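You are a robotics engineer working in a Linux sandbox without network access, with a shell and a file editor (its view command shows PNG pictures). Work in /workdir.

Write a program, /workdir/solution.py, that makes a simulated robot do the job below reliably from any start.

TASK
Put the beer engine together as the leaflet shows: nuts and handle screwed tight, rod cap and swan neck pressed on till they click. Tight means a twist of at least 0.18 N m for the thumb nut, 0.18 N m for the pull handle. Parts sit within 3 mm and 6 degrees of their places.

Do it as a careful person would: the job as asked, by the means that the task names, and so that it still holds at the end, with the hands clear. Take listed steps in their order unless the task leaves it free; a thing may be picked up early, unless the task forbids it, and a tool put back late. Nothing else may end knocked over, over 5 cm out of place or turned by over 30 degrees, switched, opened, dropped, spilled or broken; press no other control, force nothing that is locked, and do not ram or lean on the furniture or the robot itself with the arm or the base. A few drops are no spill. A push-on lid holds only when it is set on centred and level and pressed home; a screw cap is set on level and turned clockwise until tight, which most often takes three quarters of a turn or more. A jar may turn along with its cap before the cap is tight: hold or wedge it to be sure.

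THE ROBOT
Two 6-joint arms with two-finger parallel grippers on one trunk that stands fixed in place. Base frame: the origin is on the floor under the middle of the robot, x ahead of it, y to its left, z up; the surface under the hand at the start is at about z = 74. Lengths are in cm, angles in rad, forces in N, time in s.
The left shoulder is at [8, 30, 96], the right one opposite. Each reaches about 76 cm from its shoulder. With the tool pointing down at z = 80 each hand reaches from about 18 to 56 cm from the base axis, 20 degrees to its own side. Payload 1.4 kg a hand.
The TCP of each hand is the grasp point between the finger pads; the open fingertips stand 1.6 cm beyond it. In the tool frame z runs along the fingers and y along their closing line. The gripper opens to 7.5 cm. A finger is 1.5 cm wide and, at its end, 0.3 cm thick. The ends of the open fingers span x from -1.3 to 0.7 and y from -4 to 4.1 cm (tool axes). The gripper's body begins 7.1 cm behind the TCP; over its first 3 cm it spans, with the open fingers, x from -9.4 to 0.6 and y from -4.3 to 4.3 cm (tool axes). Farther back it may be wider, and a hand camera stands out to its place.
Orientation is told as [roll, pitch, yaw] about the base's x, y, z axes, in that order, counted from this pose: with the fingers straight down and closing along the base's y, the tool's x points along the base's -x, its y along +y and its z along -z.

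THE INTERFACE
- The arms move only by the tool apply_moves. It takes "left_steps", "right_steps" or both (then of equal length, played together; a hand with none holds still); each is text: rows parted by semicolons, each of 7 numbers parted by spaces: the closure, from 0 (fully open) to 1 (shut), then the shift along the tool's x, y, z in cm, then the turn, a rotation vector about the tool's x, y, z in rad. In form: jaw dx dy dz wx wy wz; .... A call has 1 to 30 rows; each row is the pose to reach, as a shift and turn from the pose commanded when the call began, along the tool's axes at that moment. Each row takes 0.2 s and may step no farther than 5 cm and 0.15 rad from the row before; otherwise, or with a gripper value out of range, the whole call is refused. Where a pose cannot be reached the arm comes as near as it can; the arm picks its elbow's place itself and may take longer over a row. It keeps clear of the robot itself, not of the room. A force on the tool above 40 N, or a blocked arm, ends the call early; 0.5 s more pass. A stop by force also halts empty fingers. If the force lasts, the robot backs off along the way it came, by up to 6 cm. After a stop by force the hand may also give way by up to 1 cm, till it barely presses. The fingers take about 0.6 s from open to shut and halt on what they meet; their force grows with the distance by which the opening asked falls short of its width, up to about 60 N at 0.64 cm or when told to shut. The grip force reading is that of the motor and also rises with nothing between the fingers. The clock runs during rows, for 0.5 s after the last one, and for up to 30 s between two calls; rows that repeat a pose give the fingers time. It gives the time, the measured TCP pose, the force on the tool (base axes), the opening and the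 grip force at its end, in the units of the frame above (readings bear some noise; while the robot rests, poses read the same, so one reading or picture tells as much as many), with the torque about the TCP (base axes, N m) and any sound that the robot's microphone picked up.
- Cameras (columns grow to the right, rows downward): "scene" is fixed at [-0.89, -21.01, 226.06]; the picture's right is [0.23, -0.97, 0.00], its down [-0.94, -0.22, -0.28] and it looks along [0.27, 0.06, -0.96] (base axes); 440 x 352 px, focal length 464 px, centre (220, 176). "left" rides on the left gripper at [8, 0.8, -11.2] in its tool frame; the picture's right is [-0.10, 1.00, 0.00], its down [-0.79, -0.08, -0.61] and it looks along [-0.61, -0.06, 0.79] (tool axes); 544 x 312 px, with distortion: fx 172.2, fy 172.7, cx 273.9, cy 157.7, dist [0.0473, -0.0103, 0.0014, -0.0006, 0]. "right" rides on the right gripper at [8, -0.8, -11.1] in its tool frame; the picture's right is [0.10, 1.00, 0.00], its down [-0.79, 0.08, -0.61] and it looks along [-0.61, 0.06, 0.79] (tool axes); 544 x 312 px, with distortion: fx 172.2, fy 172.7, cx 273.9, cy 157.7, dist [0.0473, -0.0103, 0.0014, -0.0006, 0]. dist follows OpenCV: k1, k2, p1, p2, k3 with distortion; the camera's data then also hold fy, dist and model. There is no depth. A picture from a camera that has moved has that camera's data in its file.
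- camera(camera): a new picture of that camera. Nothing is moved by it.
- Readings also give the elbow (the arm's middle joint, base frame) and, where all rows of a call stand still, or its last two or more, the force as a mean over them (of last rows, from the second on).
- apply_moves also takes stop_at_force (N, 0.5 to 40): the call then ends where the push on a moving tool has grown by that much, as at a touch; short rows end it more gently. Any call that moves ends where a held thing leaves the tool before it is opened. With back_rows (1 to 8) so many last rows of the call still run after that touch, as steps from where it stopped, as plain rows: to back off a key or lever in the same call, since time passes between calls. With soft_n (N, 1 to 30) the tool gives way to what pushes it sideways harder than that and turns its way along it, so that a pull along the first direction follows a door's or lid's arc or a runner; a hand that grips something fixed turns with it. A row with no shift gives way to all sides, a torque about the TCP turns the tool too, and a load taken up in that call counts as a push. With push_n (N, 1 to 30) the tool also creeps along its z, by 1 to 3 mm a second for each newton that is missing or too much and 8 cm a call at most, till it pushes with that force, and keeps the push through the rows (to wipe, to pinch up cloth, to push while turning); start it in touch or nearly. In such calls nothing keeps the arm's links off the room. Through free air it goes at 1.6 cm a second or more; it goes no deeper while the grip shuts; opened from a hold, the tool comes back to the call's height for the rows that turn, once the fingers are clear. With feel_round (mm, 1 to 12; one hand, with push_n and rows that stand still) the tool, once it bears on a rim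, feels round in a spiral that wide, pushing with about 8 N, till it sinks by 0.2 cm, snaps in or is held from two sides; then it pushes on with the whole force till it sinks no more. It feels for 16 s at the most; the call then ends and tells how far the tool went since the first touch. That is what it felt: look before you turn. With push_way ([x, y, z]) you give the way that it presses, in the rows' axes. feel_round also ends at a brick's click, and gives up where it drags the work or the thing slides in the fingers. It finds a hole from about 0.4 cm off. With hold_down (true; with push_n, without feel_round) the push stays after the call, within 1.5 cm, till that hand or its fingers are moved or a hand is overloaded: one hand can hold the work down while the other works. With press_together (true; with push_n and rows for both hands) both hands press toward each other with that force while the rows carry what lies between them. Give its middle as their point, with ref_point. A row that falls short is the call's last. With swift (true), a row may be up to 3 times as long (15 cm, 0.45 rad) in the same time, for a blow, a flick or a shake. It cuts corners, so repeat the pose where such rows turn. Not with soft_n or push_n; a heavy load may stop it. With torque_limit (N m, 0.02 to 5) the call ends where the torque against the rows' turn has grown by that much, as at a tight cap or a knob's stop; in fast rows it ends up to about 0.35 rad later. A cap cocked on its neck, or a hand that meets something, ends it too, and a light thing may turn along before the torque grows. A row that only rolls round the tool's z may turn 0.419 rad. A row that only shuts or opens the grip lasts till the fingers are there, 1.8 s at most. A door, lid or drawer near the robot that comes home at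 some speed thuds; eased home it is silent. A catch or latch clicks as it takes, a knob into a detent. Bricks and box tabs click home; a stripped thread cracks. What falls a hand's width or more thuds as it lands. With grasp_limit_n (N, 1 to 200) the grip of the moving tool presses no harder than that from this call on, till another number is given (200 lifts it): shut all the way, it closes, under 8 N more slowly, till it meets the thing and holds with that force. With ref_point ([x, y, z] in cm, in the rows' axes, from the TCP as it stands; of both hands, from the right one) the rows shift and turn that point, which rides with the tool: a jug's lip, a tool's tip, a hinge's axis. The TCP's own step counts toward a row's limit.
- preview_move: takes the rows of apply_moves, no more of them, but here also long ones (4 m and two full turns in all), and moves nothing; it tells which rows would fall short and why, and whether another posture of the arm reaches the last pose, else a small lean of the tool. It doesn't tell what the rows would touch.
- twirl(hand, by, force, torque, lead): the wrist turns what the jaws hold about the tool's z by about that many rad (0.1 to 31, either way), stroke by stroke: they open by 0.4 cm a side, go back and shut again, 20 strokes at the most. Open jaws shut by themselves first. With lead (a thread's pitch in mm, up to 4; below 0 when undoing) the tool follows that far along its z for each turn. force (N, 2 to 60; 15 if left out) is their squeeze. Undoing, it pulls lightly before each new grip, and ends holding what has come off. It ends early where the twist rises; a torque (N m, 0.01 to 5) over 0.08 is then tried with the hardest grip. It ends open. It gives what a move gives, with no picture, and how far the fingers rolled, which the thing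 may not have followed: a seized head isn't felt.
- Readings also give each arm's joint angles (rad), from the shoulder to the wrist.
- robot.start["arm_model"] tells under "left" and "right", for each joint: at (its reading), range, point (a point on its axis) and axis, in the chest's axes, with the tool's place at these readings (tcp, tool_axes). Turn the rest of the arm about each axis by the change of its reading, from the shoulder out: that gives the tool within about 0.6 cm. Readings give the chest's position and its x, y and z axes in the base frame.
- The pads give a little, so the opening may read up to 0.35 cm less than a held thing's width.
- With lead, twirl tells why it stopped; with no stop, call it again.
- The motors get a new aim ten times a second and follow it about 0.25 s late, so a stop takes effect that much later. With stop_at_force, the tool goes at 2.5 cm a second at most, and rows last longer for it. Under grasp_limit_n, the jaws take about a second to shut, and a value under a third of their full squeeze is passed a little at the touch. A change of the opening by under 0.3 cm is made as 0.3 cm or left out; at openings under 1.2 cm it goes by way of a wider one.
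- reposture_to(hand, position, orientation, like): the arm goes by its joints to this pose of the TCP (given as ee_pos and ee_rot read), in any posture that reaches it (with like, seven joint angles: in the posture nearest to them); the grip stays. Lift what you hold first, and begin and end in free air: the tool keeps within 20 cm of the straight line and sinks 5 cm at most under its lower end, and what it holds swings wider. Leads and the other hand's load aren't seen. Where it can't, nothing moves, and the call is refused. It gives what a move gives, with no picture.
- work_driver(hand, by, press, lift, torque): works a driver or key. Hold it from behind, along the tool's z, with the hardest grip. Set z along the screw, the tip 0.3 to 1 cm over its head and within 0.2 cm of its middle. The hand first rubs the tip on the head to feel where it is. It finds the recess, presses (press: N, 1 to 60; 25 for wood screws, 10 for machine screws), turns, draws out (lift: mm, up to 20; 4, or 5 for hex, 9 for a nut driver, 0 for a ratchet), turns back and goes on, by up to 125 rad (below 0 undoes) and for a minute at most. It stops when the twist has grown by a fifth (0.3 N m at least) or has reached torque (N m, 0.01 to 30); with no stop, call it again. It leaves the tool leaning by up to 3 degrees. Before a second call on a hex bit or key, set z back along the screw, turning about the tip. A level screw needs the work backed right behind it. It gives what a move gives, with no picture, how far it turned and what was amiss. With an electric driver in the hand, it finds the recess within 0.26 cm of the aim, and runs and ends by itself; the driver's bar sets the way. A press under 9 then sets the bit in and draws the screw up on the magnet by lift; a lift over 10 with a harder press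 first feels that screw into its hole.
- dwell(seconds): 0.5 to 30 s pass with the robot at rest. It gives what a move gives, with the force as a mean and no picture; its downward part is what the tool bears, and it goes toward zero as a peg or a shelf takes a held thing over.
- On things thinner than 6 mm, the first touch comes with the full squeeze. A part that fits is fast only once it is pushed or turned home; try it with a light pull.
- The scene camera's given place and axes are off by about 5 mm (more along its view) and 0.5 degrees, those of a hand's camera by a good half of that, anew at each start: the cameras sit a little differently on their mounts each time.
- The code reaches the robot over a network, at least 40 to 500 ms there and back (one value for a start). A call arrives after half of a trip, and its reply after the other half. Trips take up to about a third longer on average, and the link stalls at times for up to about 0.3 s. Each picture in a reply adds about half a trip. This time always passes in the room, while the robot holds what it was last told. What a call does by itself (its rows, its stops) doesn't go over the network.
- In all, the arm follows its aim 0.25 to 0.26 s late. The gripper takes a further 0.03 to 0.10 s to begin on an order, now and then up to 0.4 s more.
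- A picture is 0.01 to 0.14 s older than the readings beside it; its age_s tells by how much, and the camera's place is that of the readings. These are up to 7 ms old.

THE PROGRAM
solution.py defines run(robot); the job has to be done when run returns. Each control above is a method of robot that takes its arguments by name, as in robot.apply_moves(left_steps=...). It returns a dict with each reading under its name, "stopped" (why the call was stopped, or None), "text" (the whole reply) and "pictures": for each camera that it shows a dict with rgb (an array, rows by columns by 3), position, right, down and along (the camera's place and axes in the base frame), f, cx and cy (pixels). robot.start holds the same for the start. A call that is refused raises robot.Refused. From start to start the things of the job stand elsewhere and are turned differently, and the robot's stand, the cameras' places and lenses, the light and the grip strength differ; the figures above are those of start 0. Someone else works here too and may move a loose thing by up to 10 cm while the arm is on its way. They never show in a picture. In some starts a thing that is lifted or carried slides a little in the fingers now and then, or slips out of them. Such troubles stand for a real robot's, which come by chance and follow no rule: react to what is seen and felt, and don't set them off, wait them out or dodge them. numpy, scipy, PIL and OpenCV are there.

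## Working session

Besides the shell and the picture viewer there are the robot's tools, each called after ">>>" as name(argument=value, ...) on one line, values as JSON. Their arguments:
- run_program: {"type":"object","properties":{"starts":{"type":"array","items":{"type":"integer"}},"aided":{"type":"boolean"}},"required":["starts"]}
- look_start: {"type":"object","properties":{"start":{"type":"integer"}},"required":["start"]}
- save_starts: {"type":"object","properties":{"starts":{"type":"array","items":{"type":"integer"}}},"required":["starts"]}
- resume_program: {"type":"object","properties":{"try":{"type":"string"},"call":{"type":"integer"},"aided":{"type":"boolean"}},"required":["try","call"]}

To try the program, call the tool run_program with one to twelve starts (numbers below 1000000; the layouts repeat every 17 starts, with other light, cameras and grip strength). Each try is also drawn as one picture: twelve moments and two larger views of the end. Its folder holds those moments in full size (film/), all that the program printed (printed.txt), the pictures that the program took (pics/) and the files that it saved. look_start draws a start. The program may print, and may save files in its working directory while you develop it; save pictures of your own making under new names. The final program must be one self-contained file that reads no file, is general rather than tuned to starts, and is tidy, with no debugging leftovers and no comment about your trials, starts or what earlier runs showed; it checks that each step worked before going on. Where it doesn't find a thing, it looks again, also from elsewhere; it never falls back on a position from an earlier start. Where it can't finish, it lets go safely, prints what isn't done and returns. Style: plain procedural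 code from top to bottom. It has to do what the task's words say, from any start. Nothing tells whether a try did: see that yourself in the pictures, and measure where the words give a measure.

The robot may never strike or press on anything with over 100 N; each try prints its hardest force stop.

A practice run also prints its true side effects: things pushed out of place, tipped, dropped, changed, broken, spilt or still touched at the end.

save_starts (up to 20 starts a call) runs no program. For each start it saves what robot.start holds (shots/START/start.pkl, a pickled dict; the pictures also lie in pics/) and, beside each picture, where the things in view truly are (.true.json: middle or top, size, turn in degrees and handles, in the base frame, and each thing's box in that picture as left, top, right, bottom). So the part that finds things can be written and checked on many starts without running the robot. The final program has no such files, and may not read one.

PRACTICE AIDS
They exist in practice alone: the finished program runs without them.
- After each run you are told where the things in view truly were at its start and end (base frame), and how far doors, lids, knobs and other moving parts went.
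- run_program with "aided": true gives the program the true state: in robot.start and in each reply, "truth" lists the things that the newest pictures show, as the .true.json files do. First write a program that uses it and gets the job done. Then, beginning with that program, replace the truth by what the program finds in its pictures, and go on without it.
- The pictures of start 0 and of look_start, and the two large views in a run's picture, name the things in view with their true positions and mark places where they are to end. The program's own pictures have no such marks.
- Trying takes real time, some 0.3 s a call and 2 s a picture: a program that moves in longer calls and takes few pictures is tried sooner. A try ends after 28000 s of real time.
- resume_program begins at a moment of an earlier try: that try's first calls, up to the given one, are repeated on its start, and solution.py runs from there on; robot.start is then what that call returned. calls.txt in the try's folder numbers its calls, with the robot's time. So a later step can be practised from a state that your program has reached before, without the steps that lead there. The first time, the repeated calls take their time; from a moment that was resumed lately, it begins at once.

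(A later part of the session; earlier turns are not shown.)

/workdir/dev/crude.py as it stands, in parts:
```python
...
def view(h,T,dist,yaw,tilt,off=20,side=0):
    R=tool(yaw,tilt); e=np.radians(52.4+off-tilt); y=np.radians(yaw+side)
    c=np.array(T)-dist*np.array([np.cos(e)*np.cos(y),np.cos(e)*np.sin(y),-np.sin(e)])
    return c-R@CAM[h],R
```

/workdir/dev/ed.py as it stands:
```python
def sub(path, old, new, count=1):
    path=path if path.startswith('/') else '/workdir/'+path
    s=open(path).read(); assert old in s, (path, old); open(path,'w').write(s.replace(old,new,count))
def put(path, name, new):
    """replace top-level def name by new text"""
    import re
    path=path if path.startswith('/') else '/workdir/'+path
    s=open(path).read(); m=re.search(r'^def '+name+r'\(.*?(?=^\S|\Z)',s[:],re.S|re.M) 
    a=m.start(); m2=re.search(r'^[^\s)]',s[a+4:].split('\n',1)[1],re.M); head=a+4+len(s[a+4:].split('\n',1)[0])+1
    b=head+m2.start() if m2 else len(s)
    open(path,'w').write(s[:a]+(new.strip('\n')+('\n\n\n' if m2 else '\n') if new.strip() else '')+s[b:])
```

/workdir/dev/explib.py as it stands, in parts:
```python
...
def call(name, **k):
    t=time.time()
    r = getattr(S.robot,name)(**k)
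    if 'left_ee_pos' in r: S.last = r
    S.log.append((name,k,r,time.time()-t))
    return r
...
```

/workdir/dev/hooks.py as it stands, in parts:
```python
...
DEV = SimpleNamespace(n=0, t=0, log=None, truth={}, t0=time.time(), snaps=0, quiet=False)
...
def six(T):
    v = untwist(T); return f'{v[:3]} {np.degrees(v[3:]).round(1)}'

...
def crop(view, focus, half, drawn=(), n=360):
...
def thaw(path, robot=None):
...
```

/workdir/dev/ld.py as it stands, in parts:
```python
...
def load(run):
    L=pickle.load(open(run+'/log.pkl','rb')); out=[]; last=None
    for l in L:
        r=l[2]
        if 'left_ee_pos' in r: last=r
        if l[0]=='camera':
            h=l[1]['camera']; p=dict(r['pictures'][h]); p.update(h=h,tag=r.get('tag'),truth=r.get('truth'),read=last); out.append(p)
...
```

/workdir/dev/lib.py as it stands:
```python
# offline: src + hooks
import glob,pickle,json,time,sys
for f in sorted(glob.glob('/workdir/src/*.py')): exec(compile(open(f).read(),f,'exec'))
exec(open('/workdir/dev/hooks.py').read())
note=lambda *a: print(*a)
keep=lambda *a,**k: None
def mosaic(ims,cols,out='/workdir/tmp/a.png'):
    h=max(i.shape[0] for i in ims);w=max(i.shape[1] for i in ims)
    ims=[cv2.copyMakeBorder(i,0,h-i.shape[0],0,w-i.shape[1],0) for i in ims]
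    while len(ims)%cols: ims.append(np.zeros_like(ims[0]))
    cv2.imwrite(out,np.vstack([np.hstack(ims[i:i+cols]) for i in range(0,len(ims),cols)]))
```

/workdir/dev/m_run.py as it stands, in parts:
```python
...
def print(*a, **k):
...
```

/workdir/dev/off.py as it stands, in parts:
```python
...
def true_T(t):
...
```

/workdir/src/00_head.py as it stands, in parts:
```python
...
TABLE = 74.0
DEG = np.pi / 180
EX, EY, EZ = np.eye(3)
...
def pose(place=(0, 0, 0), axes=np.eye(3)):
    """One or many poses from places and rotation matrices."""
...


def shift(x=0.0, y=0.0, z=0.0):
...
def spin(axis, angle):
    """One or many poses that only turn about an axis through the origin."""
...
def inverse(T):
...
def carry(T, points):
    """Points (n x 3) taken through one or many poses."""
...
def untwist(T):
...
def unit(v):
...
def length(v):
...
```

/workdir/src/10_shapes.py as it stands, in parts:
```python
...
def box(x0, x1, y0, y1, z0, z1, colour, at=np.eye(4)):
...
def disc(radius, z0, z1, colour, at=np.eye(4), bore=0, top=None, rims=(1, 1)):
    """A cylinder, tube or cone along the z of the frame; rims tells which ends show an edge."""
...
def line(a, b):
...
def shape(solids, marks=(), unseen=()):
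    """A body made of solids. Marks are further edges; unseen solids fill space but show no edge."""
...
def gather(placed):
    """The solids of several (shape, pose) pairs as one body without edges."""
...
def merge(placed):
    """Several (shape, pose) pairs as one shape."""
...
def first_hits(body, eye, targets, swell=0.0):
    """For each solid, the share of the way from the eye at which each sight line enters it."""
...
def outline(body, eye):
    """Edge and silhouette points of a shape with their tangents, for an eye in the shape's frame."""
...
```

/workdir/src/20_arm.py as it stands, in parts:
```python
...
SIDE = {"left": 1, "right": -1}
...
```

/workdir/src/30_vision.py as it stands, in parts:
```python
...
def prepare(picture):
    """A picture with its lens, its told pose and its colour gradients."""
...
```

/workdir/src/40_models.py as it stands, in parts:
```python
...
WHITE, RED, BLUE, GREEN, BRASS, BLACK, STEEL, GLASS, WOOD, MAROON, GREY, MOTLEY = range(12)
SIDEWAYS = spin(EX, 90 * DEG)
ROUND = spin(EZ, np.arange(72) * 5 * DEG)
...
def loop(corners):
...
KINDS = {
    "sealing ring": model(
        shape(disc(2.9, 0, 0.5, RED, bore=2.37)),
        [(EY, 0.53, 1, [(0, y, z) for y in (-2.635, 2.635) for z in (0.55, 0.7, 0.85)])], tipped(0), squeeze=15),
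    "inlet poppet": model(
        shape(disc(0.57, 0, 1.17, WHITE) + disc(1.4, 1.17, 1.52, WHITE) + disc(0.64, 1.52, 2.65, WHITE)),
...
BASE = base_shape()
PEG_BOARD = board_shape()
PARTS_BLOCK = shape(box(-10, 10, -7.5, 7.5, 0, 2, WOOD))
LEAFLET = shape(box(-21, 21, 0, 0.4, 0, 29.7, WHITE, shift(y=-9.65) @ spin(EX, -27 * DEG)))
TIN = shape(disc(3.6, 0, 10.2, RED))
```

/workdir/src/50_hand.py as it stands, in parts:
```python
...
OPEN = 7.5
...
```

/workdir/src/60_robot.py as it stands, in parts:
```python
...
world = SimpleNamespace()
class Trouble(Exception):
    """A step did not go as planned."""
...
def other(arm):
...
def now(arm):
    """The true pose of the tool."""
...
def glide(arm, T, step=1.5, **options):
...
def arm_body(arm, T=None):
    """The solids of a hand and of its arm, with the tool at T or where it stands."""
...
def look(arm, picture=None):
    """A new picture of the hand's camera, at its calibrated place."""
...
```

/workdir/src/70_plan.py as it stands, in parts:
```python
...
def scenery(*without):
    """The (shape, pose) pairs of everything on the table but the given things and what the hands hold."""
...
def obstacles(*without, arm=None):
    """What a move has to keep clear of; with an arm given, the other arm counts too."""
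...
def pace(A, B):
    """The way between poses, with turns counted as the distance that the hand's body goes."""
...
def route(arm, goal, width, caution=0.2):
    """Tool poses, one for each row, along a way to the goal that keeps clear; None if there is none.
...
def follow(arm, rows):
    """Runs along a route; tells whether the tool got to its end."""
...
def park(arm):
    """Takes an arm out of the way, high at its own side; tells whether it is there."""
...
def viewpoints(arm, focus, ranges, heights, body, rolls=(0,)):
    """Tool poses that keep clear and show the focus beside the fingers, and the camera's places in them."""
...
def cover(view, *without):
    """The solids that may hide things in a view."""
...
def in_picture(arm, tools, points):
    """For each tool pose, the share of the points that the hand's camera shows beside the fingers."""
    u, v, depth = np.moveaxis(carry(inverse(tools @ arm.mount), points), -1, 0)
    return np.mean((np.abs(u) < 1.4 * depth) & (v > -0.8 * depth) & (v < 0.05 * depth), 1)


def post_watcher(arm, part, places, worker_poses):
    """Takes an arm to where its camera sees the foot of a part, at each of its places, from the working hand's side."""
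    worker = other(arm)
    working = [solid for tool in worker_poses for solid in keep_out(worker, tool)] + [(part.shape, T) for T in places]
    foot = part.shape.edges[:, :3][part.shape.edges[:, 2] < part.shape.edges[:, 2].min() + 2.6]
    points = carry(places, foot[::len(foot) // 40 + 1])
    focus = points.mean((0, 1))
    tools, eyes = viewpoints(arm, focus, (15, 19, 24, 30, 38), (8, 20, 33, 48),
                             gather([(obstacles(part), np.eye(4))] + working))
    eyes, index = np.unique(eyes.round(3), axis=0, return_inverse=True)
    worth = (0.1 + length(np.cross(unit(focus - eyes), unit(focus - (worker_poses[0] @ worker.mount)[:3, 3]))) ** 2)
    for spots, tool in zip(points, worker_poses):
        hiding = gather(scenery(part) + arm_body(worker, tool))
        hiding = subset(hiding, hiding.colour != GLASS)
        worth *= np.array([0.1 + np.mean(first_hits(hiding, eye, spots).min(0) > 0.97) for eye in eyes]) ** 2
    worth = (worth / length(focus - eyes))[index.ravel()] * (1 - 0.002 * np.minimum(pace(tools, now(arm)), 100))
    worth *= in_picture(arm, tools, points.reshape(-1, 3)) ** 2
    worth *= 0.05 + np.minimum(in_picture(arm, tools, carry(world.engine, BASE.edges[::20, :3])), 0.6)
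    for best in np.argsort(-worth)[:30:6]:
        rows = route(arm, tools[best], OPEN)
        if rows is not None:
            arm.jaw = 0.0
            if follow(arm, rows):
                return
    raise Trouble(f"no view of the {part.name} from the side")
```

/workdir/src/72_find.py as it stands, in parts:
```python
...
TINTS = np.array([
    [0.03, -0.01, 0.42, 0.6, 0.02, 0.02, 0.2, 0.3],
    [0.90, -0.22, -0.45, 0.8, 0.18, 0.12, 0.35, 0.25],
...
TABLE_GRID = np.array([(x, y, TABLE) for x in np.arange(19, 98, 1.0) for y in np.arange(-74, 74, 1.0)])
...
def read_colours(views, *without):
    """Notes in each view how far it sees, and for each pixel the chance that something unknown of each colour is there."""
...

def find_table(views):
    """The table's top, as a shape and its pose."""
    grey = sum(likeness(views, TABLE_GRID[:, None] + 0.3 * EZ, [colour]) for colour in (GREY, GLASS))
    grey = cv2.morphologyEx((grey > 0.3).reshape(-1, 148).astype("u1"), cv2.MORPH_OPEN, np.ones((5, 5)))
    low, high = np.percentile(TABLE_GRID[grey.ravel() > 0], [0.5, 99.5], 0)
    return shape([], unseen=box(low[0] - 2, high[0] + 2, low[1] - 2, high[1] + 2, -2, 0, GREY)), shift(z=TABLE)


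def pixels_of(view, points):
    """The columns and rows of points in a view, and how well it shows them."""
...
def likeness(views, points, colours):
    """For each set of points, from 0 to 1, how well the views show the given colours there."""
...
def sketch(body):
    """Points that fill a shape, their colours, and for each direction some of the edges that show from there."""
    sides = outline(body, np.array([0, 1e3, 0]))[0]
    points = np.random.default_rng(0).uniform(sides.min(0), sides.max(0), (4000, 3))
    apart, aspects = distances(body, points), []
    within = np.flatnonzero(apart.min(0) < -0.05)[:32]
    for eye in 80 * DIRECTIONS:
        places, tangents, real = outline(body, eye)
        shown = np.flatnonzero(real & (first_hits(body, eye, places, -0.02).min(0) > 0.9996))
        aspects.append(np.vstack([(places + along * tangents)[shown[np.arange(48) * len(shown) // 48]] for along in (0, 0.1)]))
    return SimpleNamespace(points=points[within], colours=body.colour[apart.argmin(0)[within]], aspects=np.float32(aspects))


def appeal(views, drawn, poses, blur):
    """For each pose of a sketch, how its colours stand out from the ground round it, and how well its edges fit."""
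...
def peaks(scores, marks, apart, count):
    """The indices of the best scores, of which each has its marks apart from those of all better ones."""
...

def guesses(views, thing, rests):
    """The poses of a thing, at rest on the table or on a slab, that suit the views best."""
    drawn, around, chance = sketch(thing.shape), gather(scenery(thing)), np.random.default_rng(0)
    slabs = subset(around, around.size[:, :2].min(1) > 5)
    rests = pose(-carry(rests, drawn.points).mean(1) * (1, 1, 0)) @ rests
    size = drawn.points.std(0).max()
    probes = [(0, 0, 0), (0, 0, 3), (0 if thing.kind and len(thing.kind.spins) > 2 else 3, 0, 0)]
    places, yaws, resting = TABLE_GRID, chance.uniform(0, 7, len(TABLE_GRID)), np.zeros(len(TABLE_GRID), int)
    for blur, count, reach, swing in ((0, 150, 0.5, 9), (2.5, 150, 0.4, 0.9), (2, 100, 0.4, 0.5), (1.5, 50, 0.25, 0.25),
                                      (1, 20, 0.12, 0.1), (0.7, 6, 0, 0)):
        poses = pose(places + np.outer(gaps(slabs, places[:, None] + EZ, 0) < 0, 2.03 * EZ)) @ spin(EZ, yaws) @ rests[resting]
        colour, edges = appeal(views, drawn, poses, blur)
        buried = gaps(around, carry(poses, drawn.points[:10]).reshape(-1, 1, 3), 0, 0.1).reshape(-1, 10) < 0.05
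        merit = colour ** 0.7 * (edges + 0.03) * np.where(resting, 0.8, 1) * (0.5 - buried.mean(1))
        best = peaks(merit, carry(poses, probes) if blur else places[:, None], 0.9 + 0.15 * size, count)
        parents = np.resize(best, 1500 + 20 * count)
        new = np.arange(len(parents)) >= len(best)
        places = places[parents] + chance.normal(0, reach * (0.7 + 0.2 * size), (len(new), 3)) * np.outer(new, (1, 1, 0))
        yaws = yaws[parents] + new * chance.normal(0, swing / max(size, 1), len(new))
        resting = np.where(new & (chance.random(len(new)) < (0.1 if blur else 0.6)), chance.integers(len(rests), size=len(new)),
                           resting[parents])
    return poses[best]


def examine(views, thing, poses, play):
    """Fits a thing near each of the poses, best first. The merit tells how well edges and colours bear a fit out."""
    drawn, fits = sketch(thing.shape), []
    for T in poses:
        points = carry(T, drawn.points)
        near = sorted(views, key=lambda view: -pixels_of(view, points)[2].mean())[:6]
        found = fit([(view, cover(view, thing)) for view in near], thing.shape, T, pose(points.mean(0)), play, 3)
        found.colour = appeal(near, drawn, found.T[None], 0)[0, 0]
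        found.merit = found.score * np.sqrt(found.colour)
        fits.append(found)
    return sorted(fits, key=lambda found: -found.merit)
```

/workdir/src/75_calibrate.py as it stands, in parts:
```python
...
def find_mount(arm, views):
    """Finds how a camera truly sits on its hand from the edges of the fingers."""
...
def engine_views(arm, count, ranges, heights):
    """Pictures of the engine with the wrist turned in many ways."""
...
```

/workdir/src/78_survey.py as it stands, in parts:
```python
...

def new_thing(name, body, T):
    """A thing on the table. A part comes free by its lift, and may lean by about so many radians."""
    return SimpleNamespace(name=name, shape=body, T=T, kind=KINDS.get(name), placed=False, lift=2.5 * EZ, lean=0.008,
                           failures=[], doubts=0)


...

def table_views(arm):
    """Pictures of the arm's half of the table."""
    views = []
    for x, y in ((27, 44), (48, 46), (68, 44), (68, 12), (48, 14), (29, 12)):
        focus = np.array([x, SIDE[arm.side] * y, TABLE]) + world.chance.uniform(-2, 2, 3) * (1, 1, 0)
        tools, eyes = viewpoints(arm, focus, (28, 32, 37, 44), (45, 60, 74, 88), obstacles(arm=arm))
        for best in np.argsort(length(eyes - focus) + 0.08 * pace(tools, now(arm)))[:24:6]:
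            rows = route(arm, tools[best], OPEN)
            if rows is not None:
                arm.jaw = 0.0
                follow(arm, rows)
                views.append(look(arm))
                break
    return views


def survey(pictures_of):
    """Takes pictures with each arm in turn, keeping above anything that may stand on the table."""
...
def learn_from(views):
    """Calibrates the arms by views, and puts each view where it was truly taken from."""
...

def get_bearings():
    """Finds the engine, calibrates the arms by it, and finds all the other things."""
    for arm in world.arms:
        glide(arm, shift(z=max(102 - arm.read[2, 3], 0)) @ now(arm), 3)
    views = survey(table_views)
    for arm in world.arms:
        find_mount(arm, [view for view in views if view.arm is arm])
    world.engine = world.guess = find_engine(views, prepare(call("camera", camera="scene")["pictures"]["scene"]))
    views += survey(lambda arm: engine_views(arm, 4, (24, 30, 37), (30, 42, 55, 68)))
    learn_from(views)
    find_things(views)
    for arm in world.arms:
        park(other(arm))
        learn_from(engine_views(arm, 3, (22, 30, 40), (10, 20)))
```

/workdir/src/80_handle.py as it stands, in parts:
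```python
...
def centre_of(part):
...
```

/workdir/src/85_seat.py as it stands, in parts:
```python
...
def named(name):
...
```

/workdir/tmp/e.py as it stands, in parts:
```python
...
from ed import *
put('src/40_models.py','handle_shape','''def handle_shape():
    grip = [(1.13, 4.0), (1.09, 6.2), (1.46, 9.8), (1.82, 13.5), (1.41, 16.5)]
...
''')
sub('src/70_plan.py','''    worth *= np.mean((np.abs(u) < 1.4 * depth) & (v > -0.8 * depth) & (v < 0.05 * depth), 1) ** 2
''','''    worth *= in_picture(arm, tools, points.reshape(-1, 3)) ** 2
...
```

View /workdir/tmp/a.png

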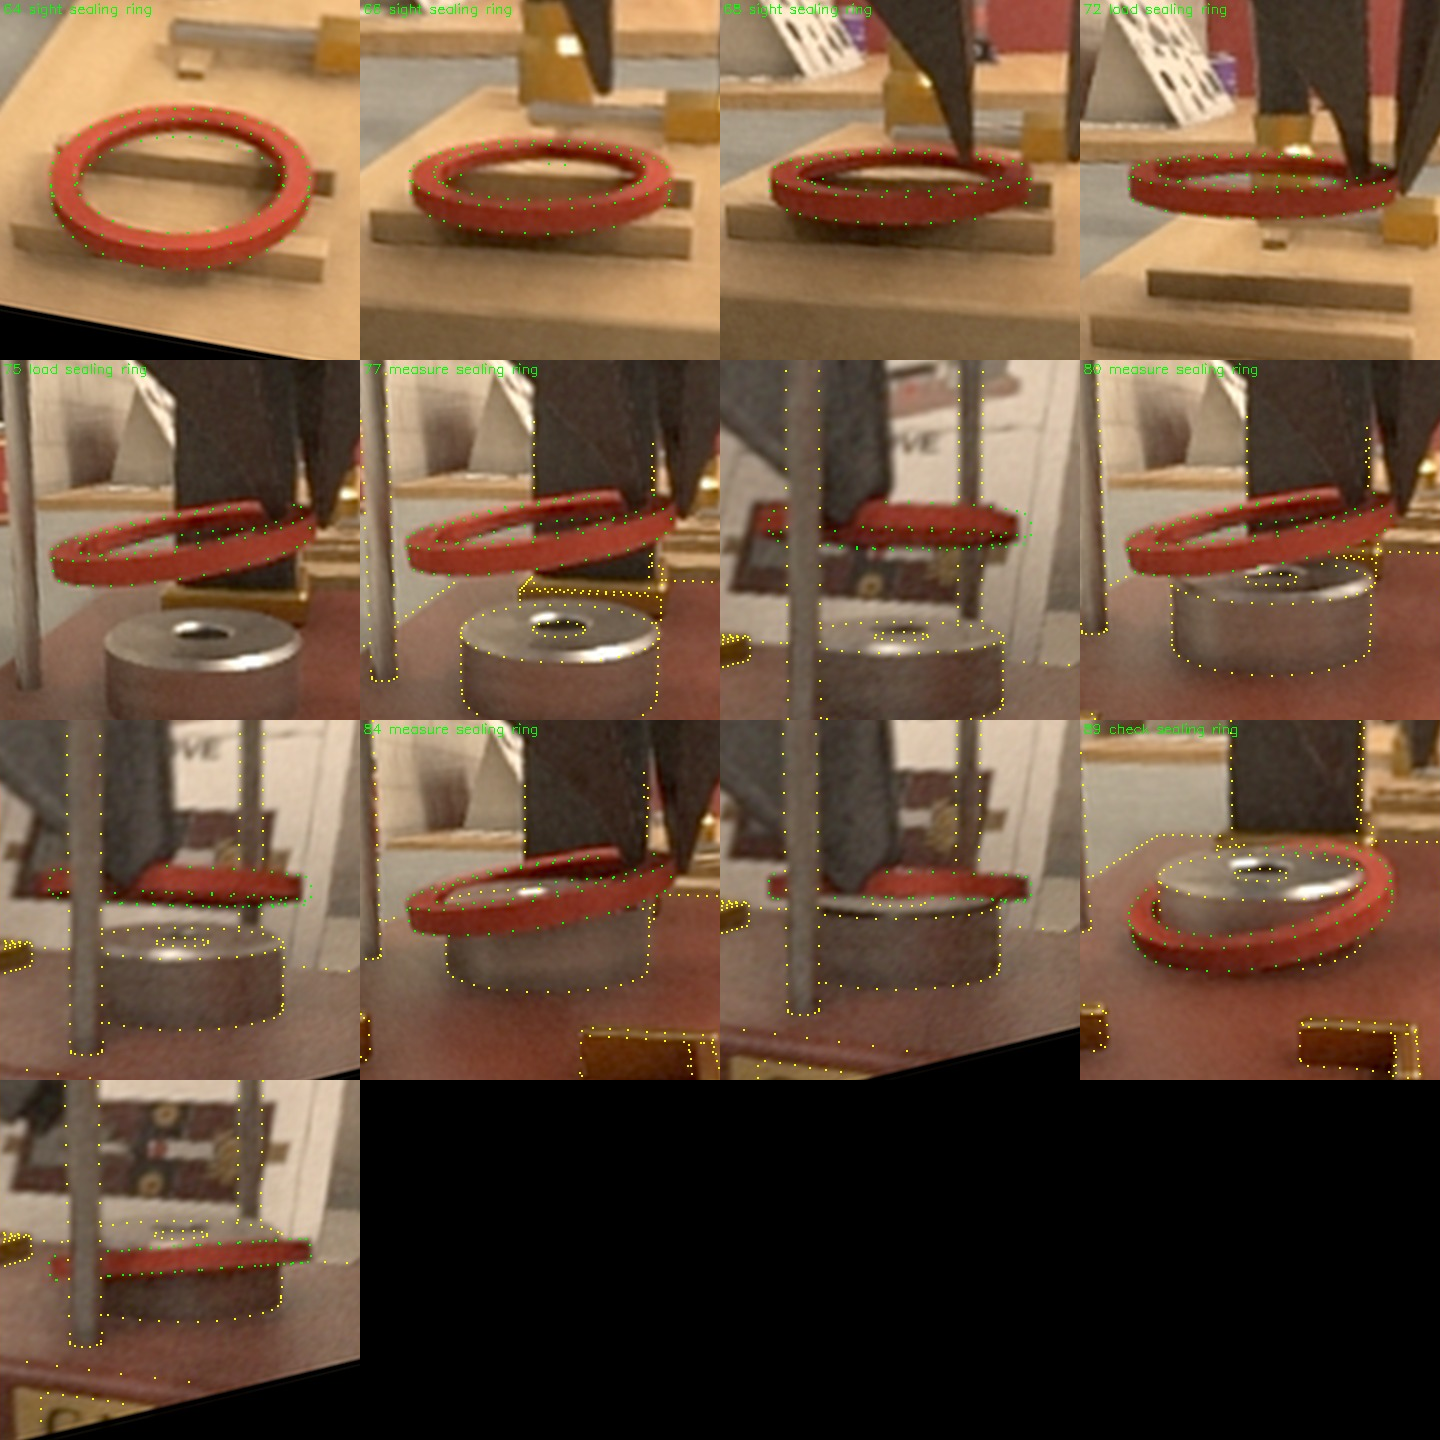

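```bash
cd /workdir; python3 - <<'E'
exec(open('/workdir/dev/ed.py').read())
F='src/72_find.py'
sub(F,"def guesses(views, thing, rests):","def guesses(views, thing, grid=TABLE_GRID):")
sub(F,"    rests = pose(-carry(rests,","    rests = thing.kind.rests if thing.kind else np.eye(4)[None]\n    rests = pose(-carry(rests,")
sub(F,"places, yaws, resting = TABLE_GRID, chance.uniform(0, 7, len(TABLE_GRID)), np.zeros(len(TABLE_GRID), int)","places, yaws, resting = grid, chance.uniform(0, 7, len(grid)), np.maximum(chance.integers(-2, len(rests), len(grid)), 0)")
sub(F,"def examine(views, thing, poses, play):","def examine(views, thing, poses, play=(0.3, 0.3, 0.1, 0, 0, 0.08)):")
sub(F,"found.merit = found.score * np.sqrt(found.colour)","found.merit = found.score * min(4 * found.colour, 1.3) ** 0.35")
sub('src/40_models.py','''TIN = shape(disc(3.6, 0, 10.2, RED))''','''TIN = shape(disc(3.6, 0, 10.2, RED))
# What each holder holds: the part, its pose on the holder, and how deep it is sunk in it.
HOLDERS = [("parts block", PARTS_BLOCK, [("swan neck", shift(6.15, 4, 0.25), 1.8)]),
           ("peg board", PEG_BOARD, [("sealing ring", shift(-6.5, 0, 2.78), 0), ("pull handle", shift(7.5, 2, 2.15), 1.4),
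                                     ("pivot pin", shift(1.55, 1.85, 2.85) @ SIDEWAYS, 0)])]
LOOSE_PARTS = ("cylinder head", "drip catcher", "pump clip", "piston", "thumb nut", "thumb nut", "gland bush", "rod cap",
               "inlet poppet", "rocker arm", "pump cylinder")''')
S='src/78_survey.py'
put(S,'table_views','''
def picture_from(arm, tools):
    """A list with a picture from the first of the tool poses that the arm finds a way to, or an empty one."""
    for tool in tools:
        rows = route(arm, tool, OPEN)
        if rows is not None:
            arm.jaw = 0.0
            follow(arm, rows)
            return [look(arm)]
    return []


def table_views(arm):
    """Pictures of the arm's half of the table."""
    views = []
    for x, y in ((27, 44), (48, 46), (68, 44), (68, 12), (48, 14), (29, 12)):
        focus = np.array([x, SIDE[arm.side] * y, TABLE]) + world.chance.uniform(-2, 2, 3) * (1, 1, 0)
        tools, eyes = viewpoints(arm, focus, (28, 32, 37, 44), (45, 60, 74, 88), obstacles(arm=arm))
        views += picture_from(arm, tools[np.argsort(length(eyes - focus) + 0.08 * pace(tools, now(arm)))[:24:6]])
    return views


def close_views(part):
    """Pictures of a part from near by and from several sides."""
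    focus = centre_of(part)[:3, 3]
    arm, views = world.arms[int(focus[1] < 0)], []
    park(other(arm))
    tools, eyes = viewpoints(arm, focus, (16, 20, 25, 32), (20, 35, 50, 65), obstacles(arm=arm))
    hiding = gather(scenery(part))
    worth = np.array([0.1 + (first_hits(hiding, eye, focus[None], 0.4).min() > 0.95) for eye in eyes]) / length(eyes - focus) ** 2
    for _ in range(3):
        views += picture_from(arm, tools[np.argsort(-worth)[:24:6]])
        worth *= length(unit(eyes - focus) - unit((now(arm) @ arm.mount)[:3, 3] - focus))
    return views
''')
put(S,'get_bearings','''
def find_engine(views):
    """The engine's rough pose, by the scene camera if that shows it well, or else by the hands' views."""
    scene, engine = prepare(call("camera", camera="scene")["pictures"]["scene"]), new_thing("engine", BASE, np.eye(4))
    scene.hands = [solid for arm in world.arms for solid in arm_body(arm)]
    for tried in ([scene], views):
        read_colours(tried)
        found = examine(tried, engine, guesses(tried, engine), (0.7, 0.7, 0, 0, 0, 0.04))[0]
        if found.score > 0.25 and found.colour > 0.1:
            break
    return found.T


def rank(views, part, poses):
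    """Puts a part at the best fit near the poses, and notes whether another way of lying fits nearly as well."""
    fits = examine(views, part, poses)
    for found in fits:
        found.merit *= 1 if found.T[2, :3] @ part.kind.rests[0, 2, :3] > 0.95 else 0.8
    best = max(fits, key=lambda found: found.merit)
    axes = slice(2 if len(part.kind.spins) > 1 else 0, 3)
    rivals = [found.merit for found in fits if np.abs(found.T - best.T)[:3, axes].max() > 0.4]
    part.T, part.merit, part.sure = best.T, best.merit, best.merit > 1.25 * max(rivals + [0.18])
    return fits


def look_closer(part, fits):
    """Checks the places of the fits from near by, till one of them shows the part."""
    middles = carry(np.array([found.T for found in fits]), [part.kind.middle])
    for i in peaks(np.array([found.merit for found in fits]), middles, 5, 3):
        part.T = fits[i].T
        views = close_views(part)
        if views:
            read_colours(views, part)
            grid = TABLE_GRID[length((TABLE_GRID - middles[i])[:, :2]) < 5]
            rank(views, part, [part.T, *guesses(views, part, np.repeat(grid, 8, 0))])
            if part.merit > 0.16:
                part.sure = True
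                return


def find_things(views):
    """Finds the table, what stands on it, and the parts."""
    read_colours(views)
    world.table = find_table(views)
    read_colours(views)
    for name, body, held in HOLDERS + [("leaflet", LEAFLET, []), ("tin", TIN, [])]:
        whole = new_thing(name, merge([(body, np.eye(4))] + [(KINDS[part].shape, at) for part, at, _ in held]), None)
        found = examine(views, whole, guesses(views, whole)[:4], (0.7, 0.7, 0.1, 0, 0, 0.04))[0]
        if found.score > 0.2:
            whole.shape.colour[:] = MOTLEY
            world.things.append(new_thing(name, body if held else whole.shape, found.T))
            world.things += [new_thing(part, KINDS[part].shape, found.T @ at, sunk) for part, at, sunk in held]
        elif held:
            raise Trouble(f"the {name} is not in sight")
    loose = []
    for name in LOOSE_PARTS:
        if len(loose) in (0, 4, 9):
            read_colours(views)
        part = new_thing(name, KINDS[name].shape, None)
        loose.append((part, rank(views, part, guesses(views, part))))
        world.things.append(part)
    for part, fits in loose:
        if not part.sure:
            look_closer(part, fits)


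def get_bearings():
    """Finds the engine, calibrates the arms by it, and finds all the other things."""
    world.engine, world.things, world.table = shift(z=-TABLE), [], table_top((17, -76), (100, 76))
    world.errors, world.doubt, world.sightings = np.zeros(36), np.eye(36), {}
    for arm in world.arms:
        glide(arm, shift(z=max(102 - arm.read[2, 3], 0)) @ now(arm), 3)
    views = survey(table_views)
    for arm in world.arms:
        find_mount(arm, [view for view in views if view.arm is arm])
    world.engine = world.guess = find_engine(views)
    views += survey(lambda arm: engine_views(arm, 4, (24, 30, 37), (30, 42, 55, 68)))
    learn_from(views)
    if min(sum(seer is arm for seer, _, _ in world.sightings.values()) for arm in world.arms) < 4:
        raise Trouble("the engine is not in sight")
    find_things(views)
    for arm in world.arms:
        park(other(arm))
        learn_from(engine_views(arm, 3, (22, 30, 40), (10, 20)))
''')
put(S,'new_thing','''
def new_thing(name, body, T, sunk=0):
    """A thing on the table. A part comes free by its lift, and may lean by about so many radians."""
    return SimpleNamespace(name=name, shape=body, T=T, kind=KINDS.get(name), placed=False, sure=True, failures=[], doubts=0,
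                           lift=(sunk + 2.5) * EZ, lean=0.025 if sunk else 0.008)
''')
put(F,'find_table','''
def table_top(low, high):
    return shape([], unseen=box(low[0], high[0], low[1], high[1], -2, 0, GREY)), shift(z=TABLE)


def find_table(views):
    """The table's top, as a shape and its pose."""
    grey = sum(likeness(views, TABLE_GRID[:, None] + 0.3 * EZ, [colour]) for colour in (GREY, GLASS))
    grey = cv2.morphologyEx((grey > 0.3).reshape(-1, 148).astype("u1"), cv2.MORPH_OPEN, np.ones((5, 5)))
    low, high = np.percentile(TABLE_GRID[grey.ravel() > 0], [0.5, 99.5], 0)
    return table_top(low - 2, high + 2)
''')
E
cat > tmp/f3.py <<'E'
exec(open('/workdir/dev/lib.py').read())
out,TT=pickle.load(open('tmp/col.pkl','rb'))
look_closer=lambda *a:None
for f in sorted(TT):
    if f.split('start')[1].split('/')[0] not in sys.argv[1].split(','): continue
    d=thaw(f); views=d['views']; world.things=[]; t0=time.time()
    for v in views: v.focal,v.centre,v.dist=np.float32(v.focal),np.float32(v.centre),np.float32(v.dist)
    tt=[(n,T) for n,T in TT[f] if not np.isnan(T).any()]+[(k.split()[-1],true_T(t)) for k,v in DEV.truth.items() if 'leaf' in k or 'tin' in k for t in v]
    world.table=table_top((17,-76),(100,76)); E=world.engine; world.engine=shift(z=-74)
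    raw=[copy.copy(v) for v in views[:12]]
    for v in raw: v.T=v.read@v.arm.seen_mount; v.hands=[(v.hands[0][0],v.read)]+v.hands[1:]
    sc=prepare(d['scene'].picture); sc.hands=[s for a in world.arms for s in arm_body(a)]; en=new_thing('engine',BASE,None); line=[]
    for tr in ([sc],raw):
        read_colours(tr); x=examine(tr,en,guesses(tr,en),(.7,.7,0,0,0,.04))[0]; line.append(f'{x.score:.2f} {x.colour:.2f} {six(inverse(E)@x.T)}')
    print(f[5:17],*line); world.engine=E
    find_things(views); line=[]
    for th in world.things:
        c=th.kind.middle if th.kind else np.zeros(3); T=th.T
        e=min([(length(carry(T,[c])-carry(U,[c]))[0],np.degrees(length(untwist(inverse(U)@T@(th.kind.spins if th.kind else ROUND if 'tin' in th.name else ROUND[:1]))[:,3:]).min())) for n,U in tt if n==th.name] or [(0,0)])
        line.append(th.name.split()[-1]+(f':{th.merit:.2f}' if hasattr(th,'merit') else '')+'?'*(not th.sure)+(f'<<{e[0]:.1f},{e[1]:.0f}>>' if e[0]>.6 or e[1]>6 else ''))
    print('  ',*[l for l in line if ':' in l or '<' in l],len(line),f'{time.time()-t0:.0f}s',flush=True)
E
(OMP_NUM_THREADS=1 timeout 570 python3 tmp/f3.py 0,1,3,5,6 > tmp/o1 2>&1 &  OMP_NUM_THREADS=1 timeout 570 python3 tmp/f3.py 8,12,13,15,16 > tmp/o2 2>&1; wait); cat tmp/o1 tmp/o2 | sed 's/0\././g'
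```

```text
038_start0/c .38 .17 [ .26 -.34  .  ] [ .   .  -.1] .19 .31 [.31 1.35 .  ] [. . 2.]
   head:.42 catcher:.45 clip:.34 piston:.50 nut:.63 nut:.62 bush:.34 cap:.41? poppet:.54 arm:.27 cylinder:.15? 19 106s
038_start1/c .44 .18 [ 1.52 -.54  .  ] [.  .  .4] .21 .33 [ .58 -.57  .  ] [.  .  2.4]
   leaflet<<5.0,163>> head:.55? catcher:.45 clip:.44 piston:.38 nut:.62 nut:.69 bush:.21? cap:.62 poppet:.54 arm:.37 cylinder:.28 19 86s
038_start3/c .47 .20 [ .85 -.03  .  ] [ .   .  -.6] .16 .28 [-.88 -1.31  .  ] [.  .  .2]
   head:.51? catcher:.35 clip:.14?<<36.3,140>> piston:.45 nut:.62 nut:.59 bush:.46 cap:.50 poppet:.35 arm:.26 cylinder:.25 19 88s
038_start5/c .48 .17 [ .5  -1.21  .  ] [. . .] .26 .29 [ 1.24 -.76  .  ] [ .   .  -2.5]
   head:.59 catcher:.48 clip:.37 piston:.37 nut:.76 nut:.67 bush:.64 cap:.72 poppet:.35? arm:.31 cylinder:.30 19 85s
038_start6/c .43 .18 [-.82 -.32  .  ] [.  .  .2] .24 .24 [.17 .03 .  ] [ .   .  -.5]
   leaflet<<.6,0>> head:.62 catcher:.50 clip:.41 piston:.43 nut:.68 nut:.64 bush:.45 cap:.52 poppet:.44? arm:.28 cylinder:.34 19 91s
036_start12/ .12 .06 [ 21.04 -24.73   .  ] [  .    .  -29.1] .17 .25 [-.1  -.54  .  ] [.  .  .3]
   head:.50 catcher:.42 clip:.34 piston:.53 nut:.66 nut:.53 bush:.33 cap:.41 poppet:.33 arm:.24 cylinder:.24 19 108s
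038_start13/ .47 .19 [ .35 -.98  .  ] [ .   .  -.1] .20 .29 [ 1.   -.45  .  ] [ .   .  -.6]
   head:.41? catcher:.39 clip:.46 piston:.51 nut:.59 nut:.55 bush:.48 cap:.68 poppet:.28 arm:.37 cylinder:.25 19 87s
038_start15/ .34 .15 [-.26 -.26  .  ] [.  .  .5] .17 .25 [-1.55  2.1   .  ] [.  .  2.2]
   leaflet<<.8,1>> head:.55 catcher:.50 clip:.25 piston:.56 nut:.63 nut:.61 bush:.38 cap:.65 poppet:.58 arm:.33 cylinder:.29 19 88s
038_start16/ .40 .16 [-.25 -.38  .  ] [ .   .  -.3] .15 .22 [-1.5  -1.62  .  ] [ .   .  -1.5]
   head:.59? catcher:.49 clip:.33 piston:.55 nut:.61 nut:.40 bush:.41 cap:.73 poppet:.15?<<41.8,54>> arm:.18? cylinder:.33 19 86s
038_start8/c .42 .18 [ .14 -2.34  .  ] [ .   .  -.7] .15 .27 [ .54 -1.84  .  ] [ .   .  -1.9]
   head:.48? catcher:.31 clip:.26 piston:.27 nut:.43 nut:.39 bush:.42 cap:.29? poppet:.29 arm:.24 cylinder:.19? 19 91s
```

```bash
cd /workdir; cat > tmp/f4.py <<'E'
exec(open('/workdir/dev/lib.py').read())
out,TT=pickle.load(open('tmp/col.pkl','rb'))
ims=[]
for s,name in ((3,'pump clip'),(16,'inlet poppet'),(16,'rocker arm'),(1,'leaflet')):
    f=f'runs/038_start{s}/ck/0048_survey.pkl'; d=thaw(f); views=d['views']
    world.table=table_top((17,-76),(100,76)); world.things=[]; read_colours(views); world.table=find_table(views)
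    world.things=[new_thing(n,KINDS[n].shape if n in KINDS else PEG_BOARD if 'peg' in n else PARTS_BLOCK,T) for n,T in TT[f] if not np.isnan(T).any()]
    th=named(name) or new_thing(name,LEAFLET,true_T(DEV.truth['leaflet'][0])); read_colours(views,th); dr=sketch(th.shape)
    print(name,th.T[:3,3],[appeal(views,dr,th.T[None],b)[:,0] for b in (2.5,1.5,.7)])
    w=np.array([pixels_of(v,carry(th.T,dr.points))[2].mean() for v in views]); print(w.round(1))
    G=guesses(views,th); print(G[:,:2,3].ravel().round(),appeal(views,dr,G,.7))
    for i in np.argsort(-w)[:6]: ims.append(crop(views[i],carry(th.T,dr.points).mean(0),30 if name=='leaflet' else 8,[(th.shape,th.T,cover(views[i],th))],n=250))
mosaic(ims,6)
E
OMP_NUM_THREADS=1 python3 tmp/f4.py
```

```text
pump clip [ 40.64 -35.14  74.2 ] [array([0.07, 0.26]), array([0.07, 0.33]), array([0.07, 0.39])]
[1.6 0.5 1.6 0.  2.2 0.9 3.6 4.  0.  0.  0.  0.  2.5 2.7 2.3 0.  0.  0.  0.  0. ]
[ 41. -35.  41. -35.  52. -20.  40. -36.  41. -35.  61.   2.] [[0.07 0.08 0.1  0.05 0.05 0.1 ]
 [0.38 0.22 0.21 0.28 0.24 0.19]]
inlet poppet [54.47 43.57 73.99] [array([0.05, 0.07]), array([0.05, 0.13]), array([0.05, 0.22])]
[3.1 0.6 0.  0.  0.  0.  0.  0.  1.8 0.  2.  0.  0.  0.  0.  0.  0.  0.  2.  0. ]
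[70. 37. 73. -2. 71. 38. 72.  1. 72.  2. 69. 16.] [[0.25 0.36 0.31 0.3  0.3  0.25]
 [0.2  0.14 0.2  0.2  0.2  0.24]]
rocker arm [ 32.24 -50.67  74.23] [array([0.18, 0.14]), array([0.18, 0.18]), array([0.18, 0.23])]
[0.  0.  0.  0.  0.  1.1 3.5 4.1 0.  0.  0.  0.  2.6 2.6 2.6 2.6 0.  2.9 0.  0. ]
[ 34. -52.  33. -51.  34. -53.  27.  -9.  34. -50.  57. -33.] [[0.21 0.21 0.16 0.16 0.22 0.18]
 [0.21 0.2  0.18 0.23 0.13 0.2 ]]
leaflet [71.1 56.  74. ] [array([0.02, 0.14]), array([0.02, 0.15]), array([0.02, 0.15])]
[0.2 2.  2.5 1.2 1.8 0.2 0.  0.  1.5 1.3 1.7 0.1 1.1 1.6 2.  0.  1.5 1.2 2.3 1.2]
[76. 40. 55. 48. 74. 57. 65. 55. 61. 54. 57. 55.] [[0.11 0.2  0.05 0.15 0.15 0.16]
 [0.14 0.07 0.21 0.08 0.07 0.07]]
```

View /workdir/tmp/a.png

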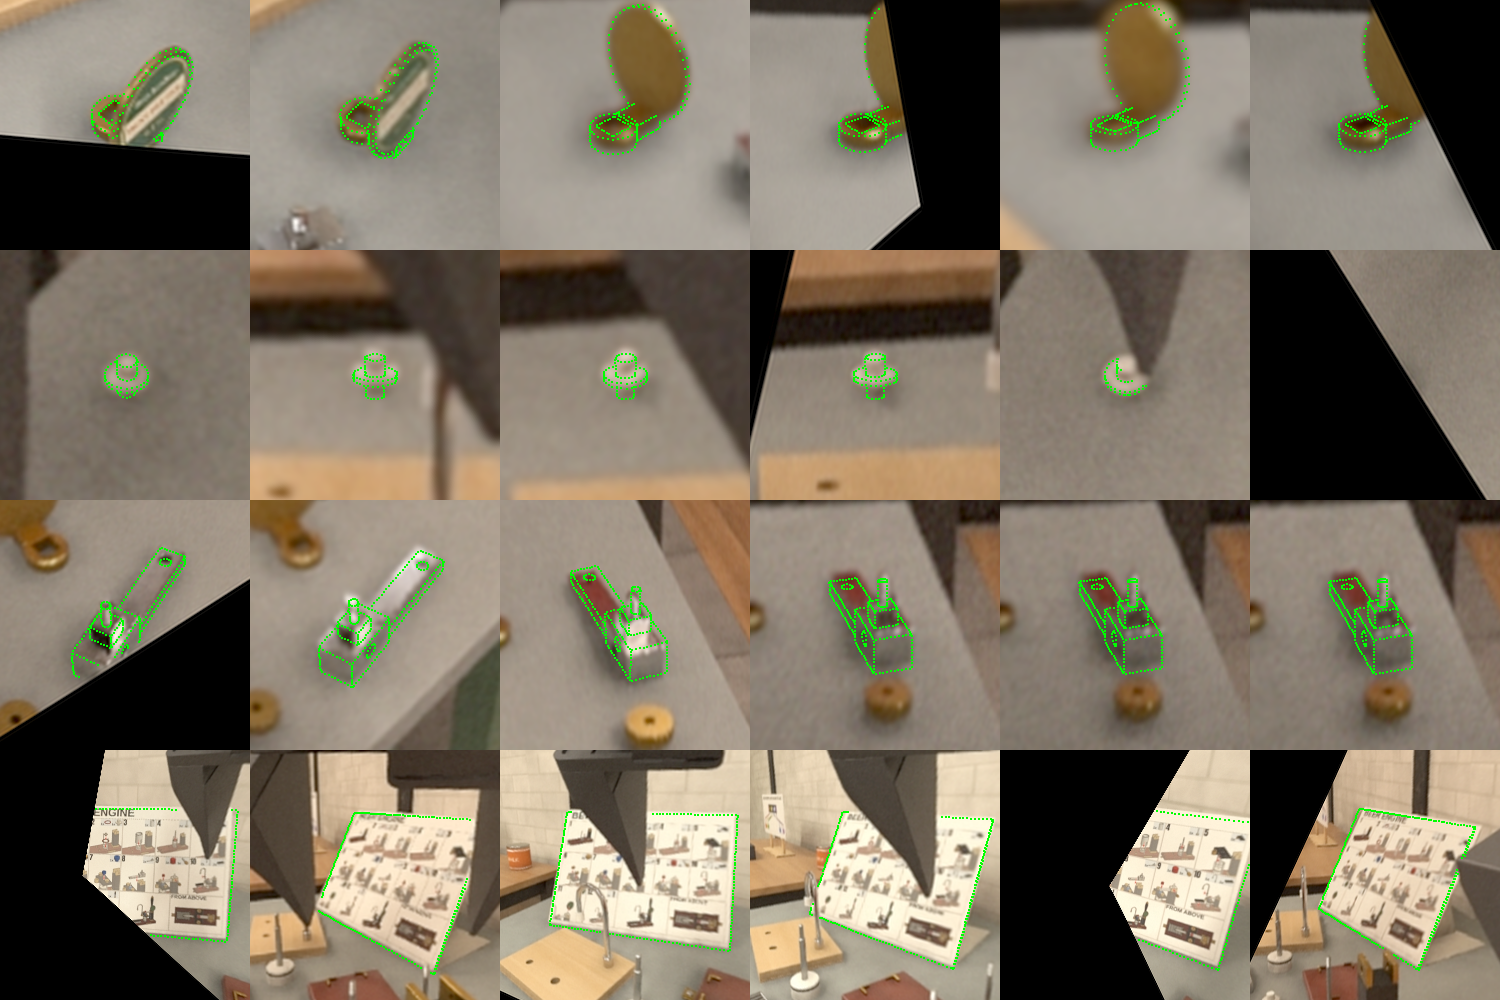

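```bash
cd /workdir; python3 - <<'E'
exec(open('/workdir/dev/ed.py').read())
F='src/72_find.py'; S='src/78_survey.py'; M='src/40_models.py'
sub(F,'''    sides = outline(body, np.array([0, 1e3, 0]))[0]
    points = np.random.default_rng(0).uniform(sides.min(0), sides.max(0), (4000, 3))
''','''    chance, bulk = np.random.default_rng(0), body.size.prod(1) ** 0.7
    solids = chance.choice(len(bulk), 400, p=bulk / bulk.sum())
    points = carry(body.T[solids], chance.uniform(-1, 1, (400, 1, 3)) * body.size[solids, None])[:, 0]
''')
sub(F,"apart.min(0) < -0.05","apart.min(0) < 0")
sub(F,"[0.03, -0.01, 0.42, 0.6, 0.02, 0.02, 0.2, 0.3]","[0.03, -0.01, 0.36, 0.6, 0.02, 0.02, 0.24, 0.3]")
sub(F,"merit = colour ** 0.7 * (edges","merit = (colour + 0.02) ** 0.6 * (edges")
sub(F,"min(4 * found.colour, 1.3) ** 0.35","min(4 * found.colour + 0.1, 1.3) ** 0.3")
sub(F,"(grey > 0.3)","(grey > 0.25)")
sub(F,"table_top(low - 2, high + 2)","table_top(low - 4, high + 4)")
sub(M,'''LEAFLET = shape(box(-21, 21, 0, 0.4, 0, 29.7, WHITE, shift(y=-9.65) @ spin(EX, -27 * DEG)))
TIN = shape(disc(3.6, 0, 10.2, RED))''','''SHEET = spin(EX, -27 * DEG)
# Other things: what shows of each, and the room that it takes. The leaflet is told by its foot against the table.
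BYSTANDERS = [("leaflet", shape([], loop(list(carry(SHEET, [(-21, 0, 0), (21, 0, 0), (21, 0, 29.7), (-21, 0, 29.7)]))),
                                box(-21, 21, 0.1, 0.6, 0.8, 6, WHITE, SHEET) + box(-21, 21, -3, -0.8, 0.1, 0.3, GREY)),
               shape([], unseen=box(-21.5, 21.5, -0.4, 1, -1, 30, MOTLEY, SHEET) + box(-18, 18, 4, 19, 0, 7, MOTLEY))),
              ("tin", shape(disc(3.6, 0, 10.2, RED)), shape(disc(3.9, 0, 10.5, MOTLEY)))]''')
put(S,'find_engine','''
def find_large(views, name, body):
    """The best fit of a large thing that stands on the table."""
    thing = new_thing(name, body, None)
    return examine(views, thing, guesses(views, thing)[:4], (0.7, 0.7, 0, 0, 0, 0.04))[0]
''')
s=open(S).read()
a=s.index('    for name, body, held in HOLDERS'); b=s.index('    loose = []')
s=s[:a]+'''    for name, body, held in HOLDERS:
        found = find_large(views, name, merge([(body, np.eye(4))] + [(KINDS[part].shape, at) for part, at, _ in held]))
        if found.score < 0.2:
            raise Trouble(f"the {name} is not in sight")
        world.things.append(new_thing(name, body, found.T))
        world.things += [new_thing(part, KINDS[part].shape, found.T @ at, sunk) for part, at, sunk in held]
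    for name, shown, room in BYSTANDERS:
        found = find_large(views, name, shown)
        if found.score > 0.2:
            world.things.append(new_thing(name, room, found.T))
'''+s[b:]
s=s.replace('''    world.engine = world.guess = find_engine(views)
''','''    read_colours(views)
    world.engine = world.guess = find_large(views, "engine", BASE).T
''')
open(S,'w').write(s)
put(S,'table_views','''
def table_views(arm):
    """Pictures that together show all of the arm's half of the table from near by."""
    cells = np.array([(x, SIDE[arm.side] * y, TABLE) for x in range(21, 80, 5) for y in range(0, 68, 5)])
    foci = cells[world.chance.permutation(len(cells))[:12]]
    tools, eyes = (np.concatenate(column) for column in zip(*(
        viewpoints(arm, focus, (27, 31, 36, 44), (45, 60, 74, 88), obstacles(arm=arm)) for focus in foci)))
    shown = in_picture(arm, tools, cells) * (30 / length(eyes[:, None] - cells)) ** 3
    views, covered = [], np.zeros(len(cells))
    for _ in range(7):
        gain = (1 - np.exp(-shown)) @ np.exp(-1.5 * covered) * (1 - 0.002 * pace(tools, now(arm)))
        views += picture_from(arm, tools[np.argsort(-gain)[:24:6]])
        covered += shown[pace(tools, now(arm)).argmin()]
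        shown[length(eyes - (now(arm) @ arm.mount)[:3, 3]) < 7] = 0
    return views
''')
P='src/70_plan.py'
sub(P,'''"""For each tool pose, the share of the points that the hand's camera shows beside the fingers."""''','''"""For each tool pose, which of the points the hand's camera shows beside the fingers."""''')
sub(P,"return np.mean((np.abs(u) < 1.4 * depth) & (v > -0.8 * depth) & (v < 0.05 * depth), 1)","return (np.abs(u) < 1.4 * depth) & (v > -0.8 * depth) & (v < 0.05 * depth)")
sub(P,"in_picture(arm, tools, points.reshape(-1, 3)) ** 2","in_picture(arm, tools, points.reshape(-1, 3)).mean(1) ** 2")
sub(P,"BASE.edges[::20, :3])), 0.6)","BASE.edges[::20, :3])).mean(1), 0.6)")
T='tmp/f3.py'
sub(T,"for tr in ([sc],raw):","for tr in (raw,):")
E
(OMP_NUM_THREADS=1 timeout 570 python3 tmp/f3.py 0,1,3,5,6 > tmp/o1 2>&1 &  OMP_NUM_THREADS=1 timeout 570 python3 tmp/f3.py 8,12,13,15,16 > tmp/o2 2>&1; wait); cat tmp/o1 tmp/o2 | sed 's/0\././g'
```

```text
038_start0/c .17 .17 [.31 .89 .  ] [.  .  1.2]
   head:.45 catcher:.44 clip:.31 piston:.49 nut:.61 nut:.61 bush:.34 cap:.44? poppet:.54? arm:.26 cylinder:.15? 19 87s
038_start1/c .21 .17 [ .59 -.53  .  ] [.  .  2.2]
   leaflet<<8.9,0>> head:.56 catcher:.42 clip:.42 piston:.36 nut:.64 nut:.50 bush:.22? cap:.61 poppet:.53 arm:.35 cylinder:.28 19 79s
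038_start3/c .14 .15 [-.86 -1.04  .  ] [. . 1.]
   head:.51? catcher:.33 clip:.33 piston:.44 nut:.64 nut:.62 bush:.45 cap:.50 poppet:.35 arm:.26 cylinder:.23 19 82s
038_start5/c .26 .21 [ 1.24 -.85  .  ] [ .   .  -1.9]
   head:.61 catcher:.51 clip:.35 piston:.36 nut:.74 nut:.66 bush:.62 cap:.71 poppet:.37 arm:.32 cylinder:.30 19 74s
038_start6/c .28 .18 [ .14 -.01  .  ] [ .   .  -.3]
   leaflet<<9.0,0>> head:.63 catcher:.49 clip:.39? piston:.42 nut:.67 nut:.62 bush:.48 cap:.51 poppet:.47 arm:.28 cylinder:.34 19 89s
036_start12/ .17 .15 [ .08 -.58  .  ] [.  .  .3]
   head:.52 catcher:.42 clip:.32 piston:.48 nut:.65 nut:.52 bush:.34 cap:.41 poppet:.34 arm:.25 cylinder:.26 19 87s
038_start13/ .20 .18 [ .99 -.57  .  ] [.  .  .1]
   leaflet<<9.2,0>> head:.48 catcher:.39 clip:.45 piston:.48 nut:.58 nut:.55 bush:.48 cap:.67 poppet:.29? arm:.38 cylinder:.25 19 80s
038_start15/ .17 .18 [-1.55  2.19  .  ] [.  .  1.4]
   leaflet<<9.0,0>> head:.56 catcher:.50 clip:.24? piston:.55 nut:.62 nut:.60 bush:.37 cap:.64 poppet:.58 arm:.32? cylinder:.30 19 82s
038_start16/ .14 .16 [-1.4   2.07  .  ] [ .   .  -3.9]
   leaflet<<9.1,1>> head:.58? catcher:.49 clip:.29<<1.5,0>> piston:.52 nut:.60 nut:.39 bush:.41 cap:.73 poppet:.36? arm:.23 cylinder:.34 19 76s
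038_start8/c .18 .16 [-.8   .53  .  ] [ .   .  -.6]
   head:.49? catcher:.31 clip:.28 piston:.26 nut:.42 nut:.39 bush:.42 cap:.30? poppet:.30 arm:.25 cylinder:.17? 19 88s
```

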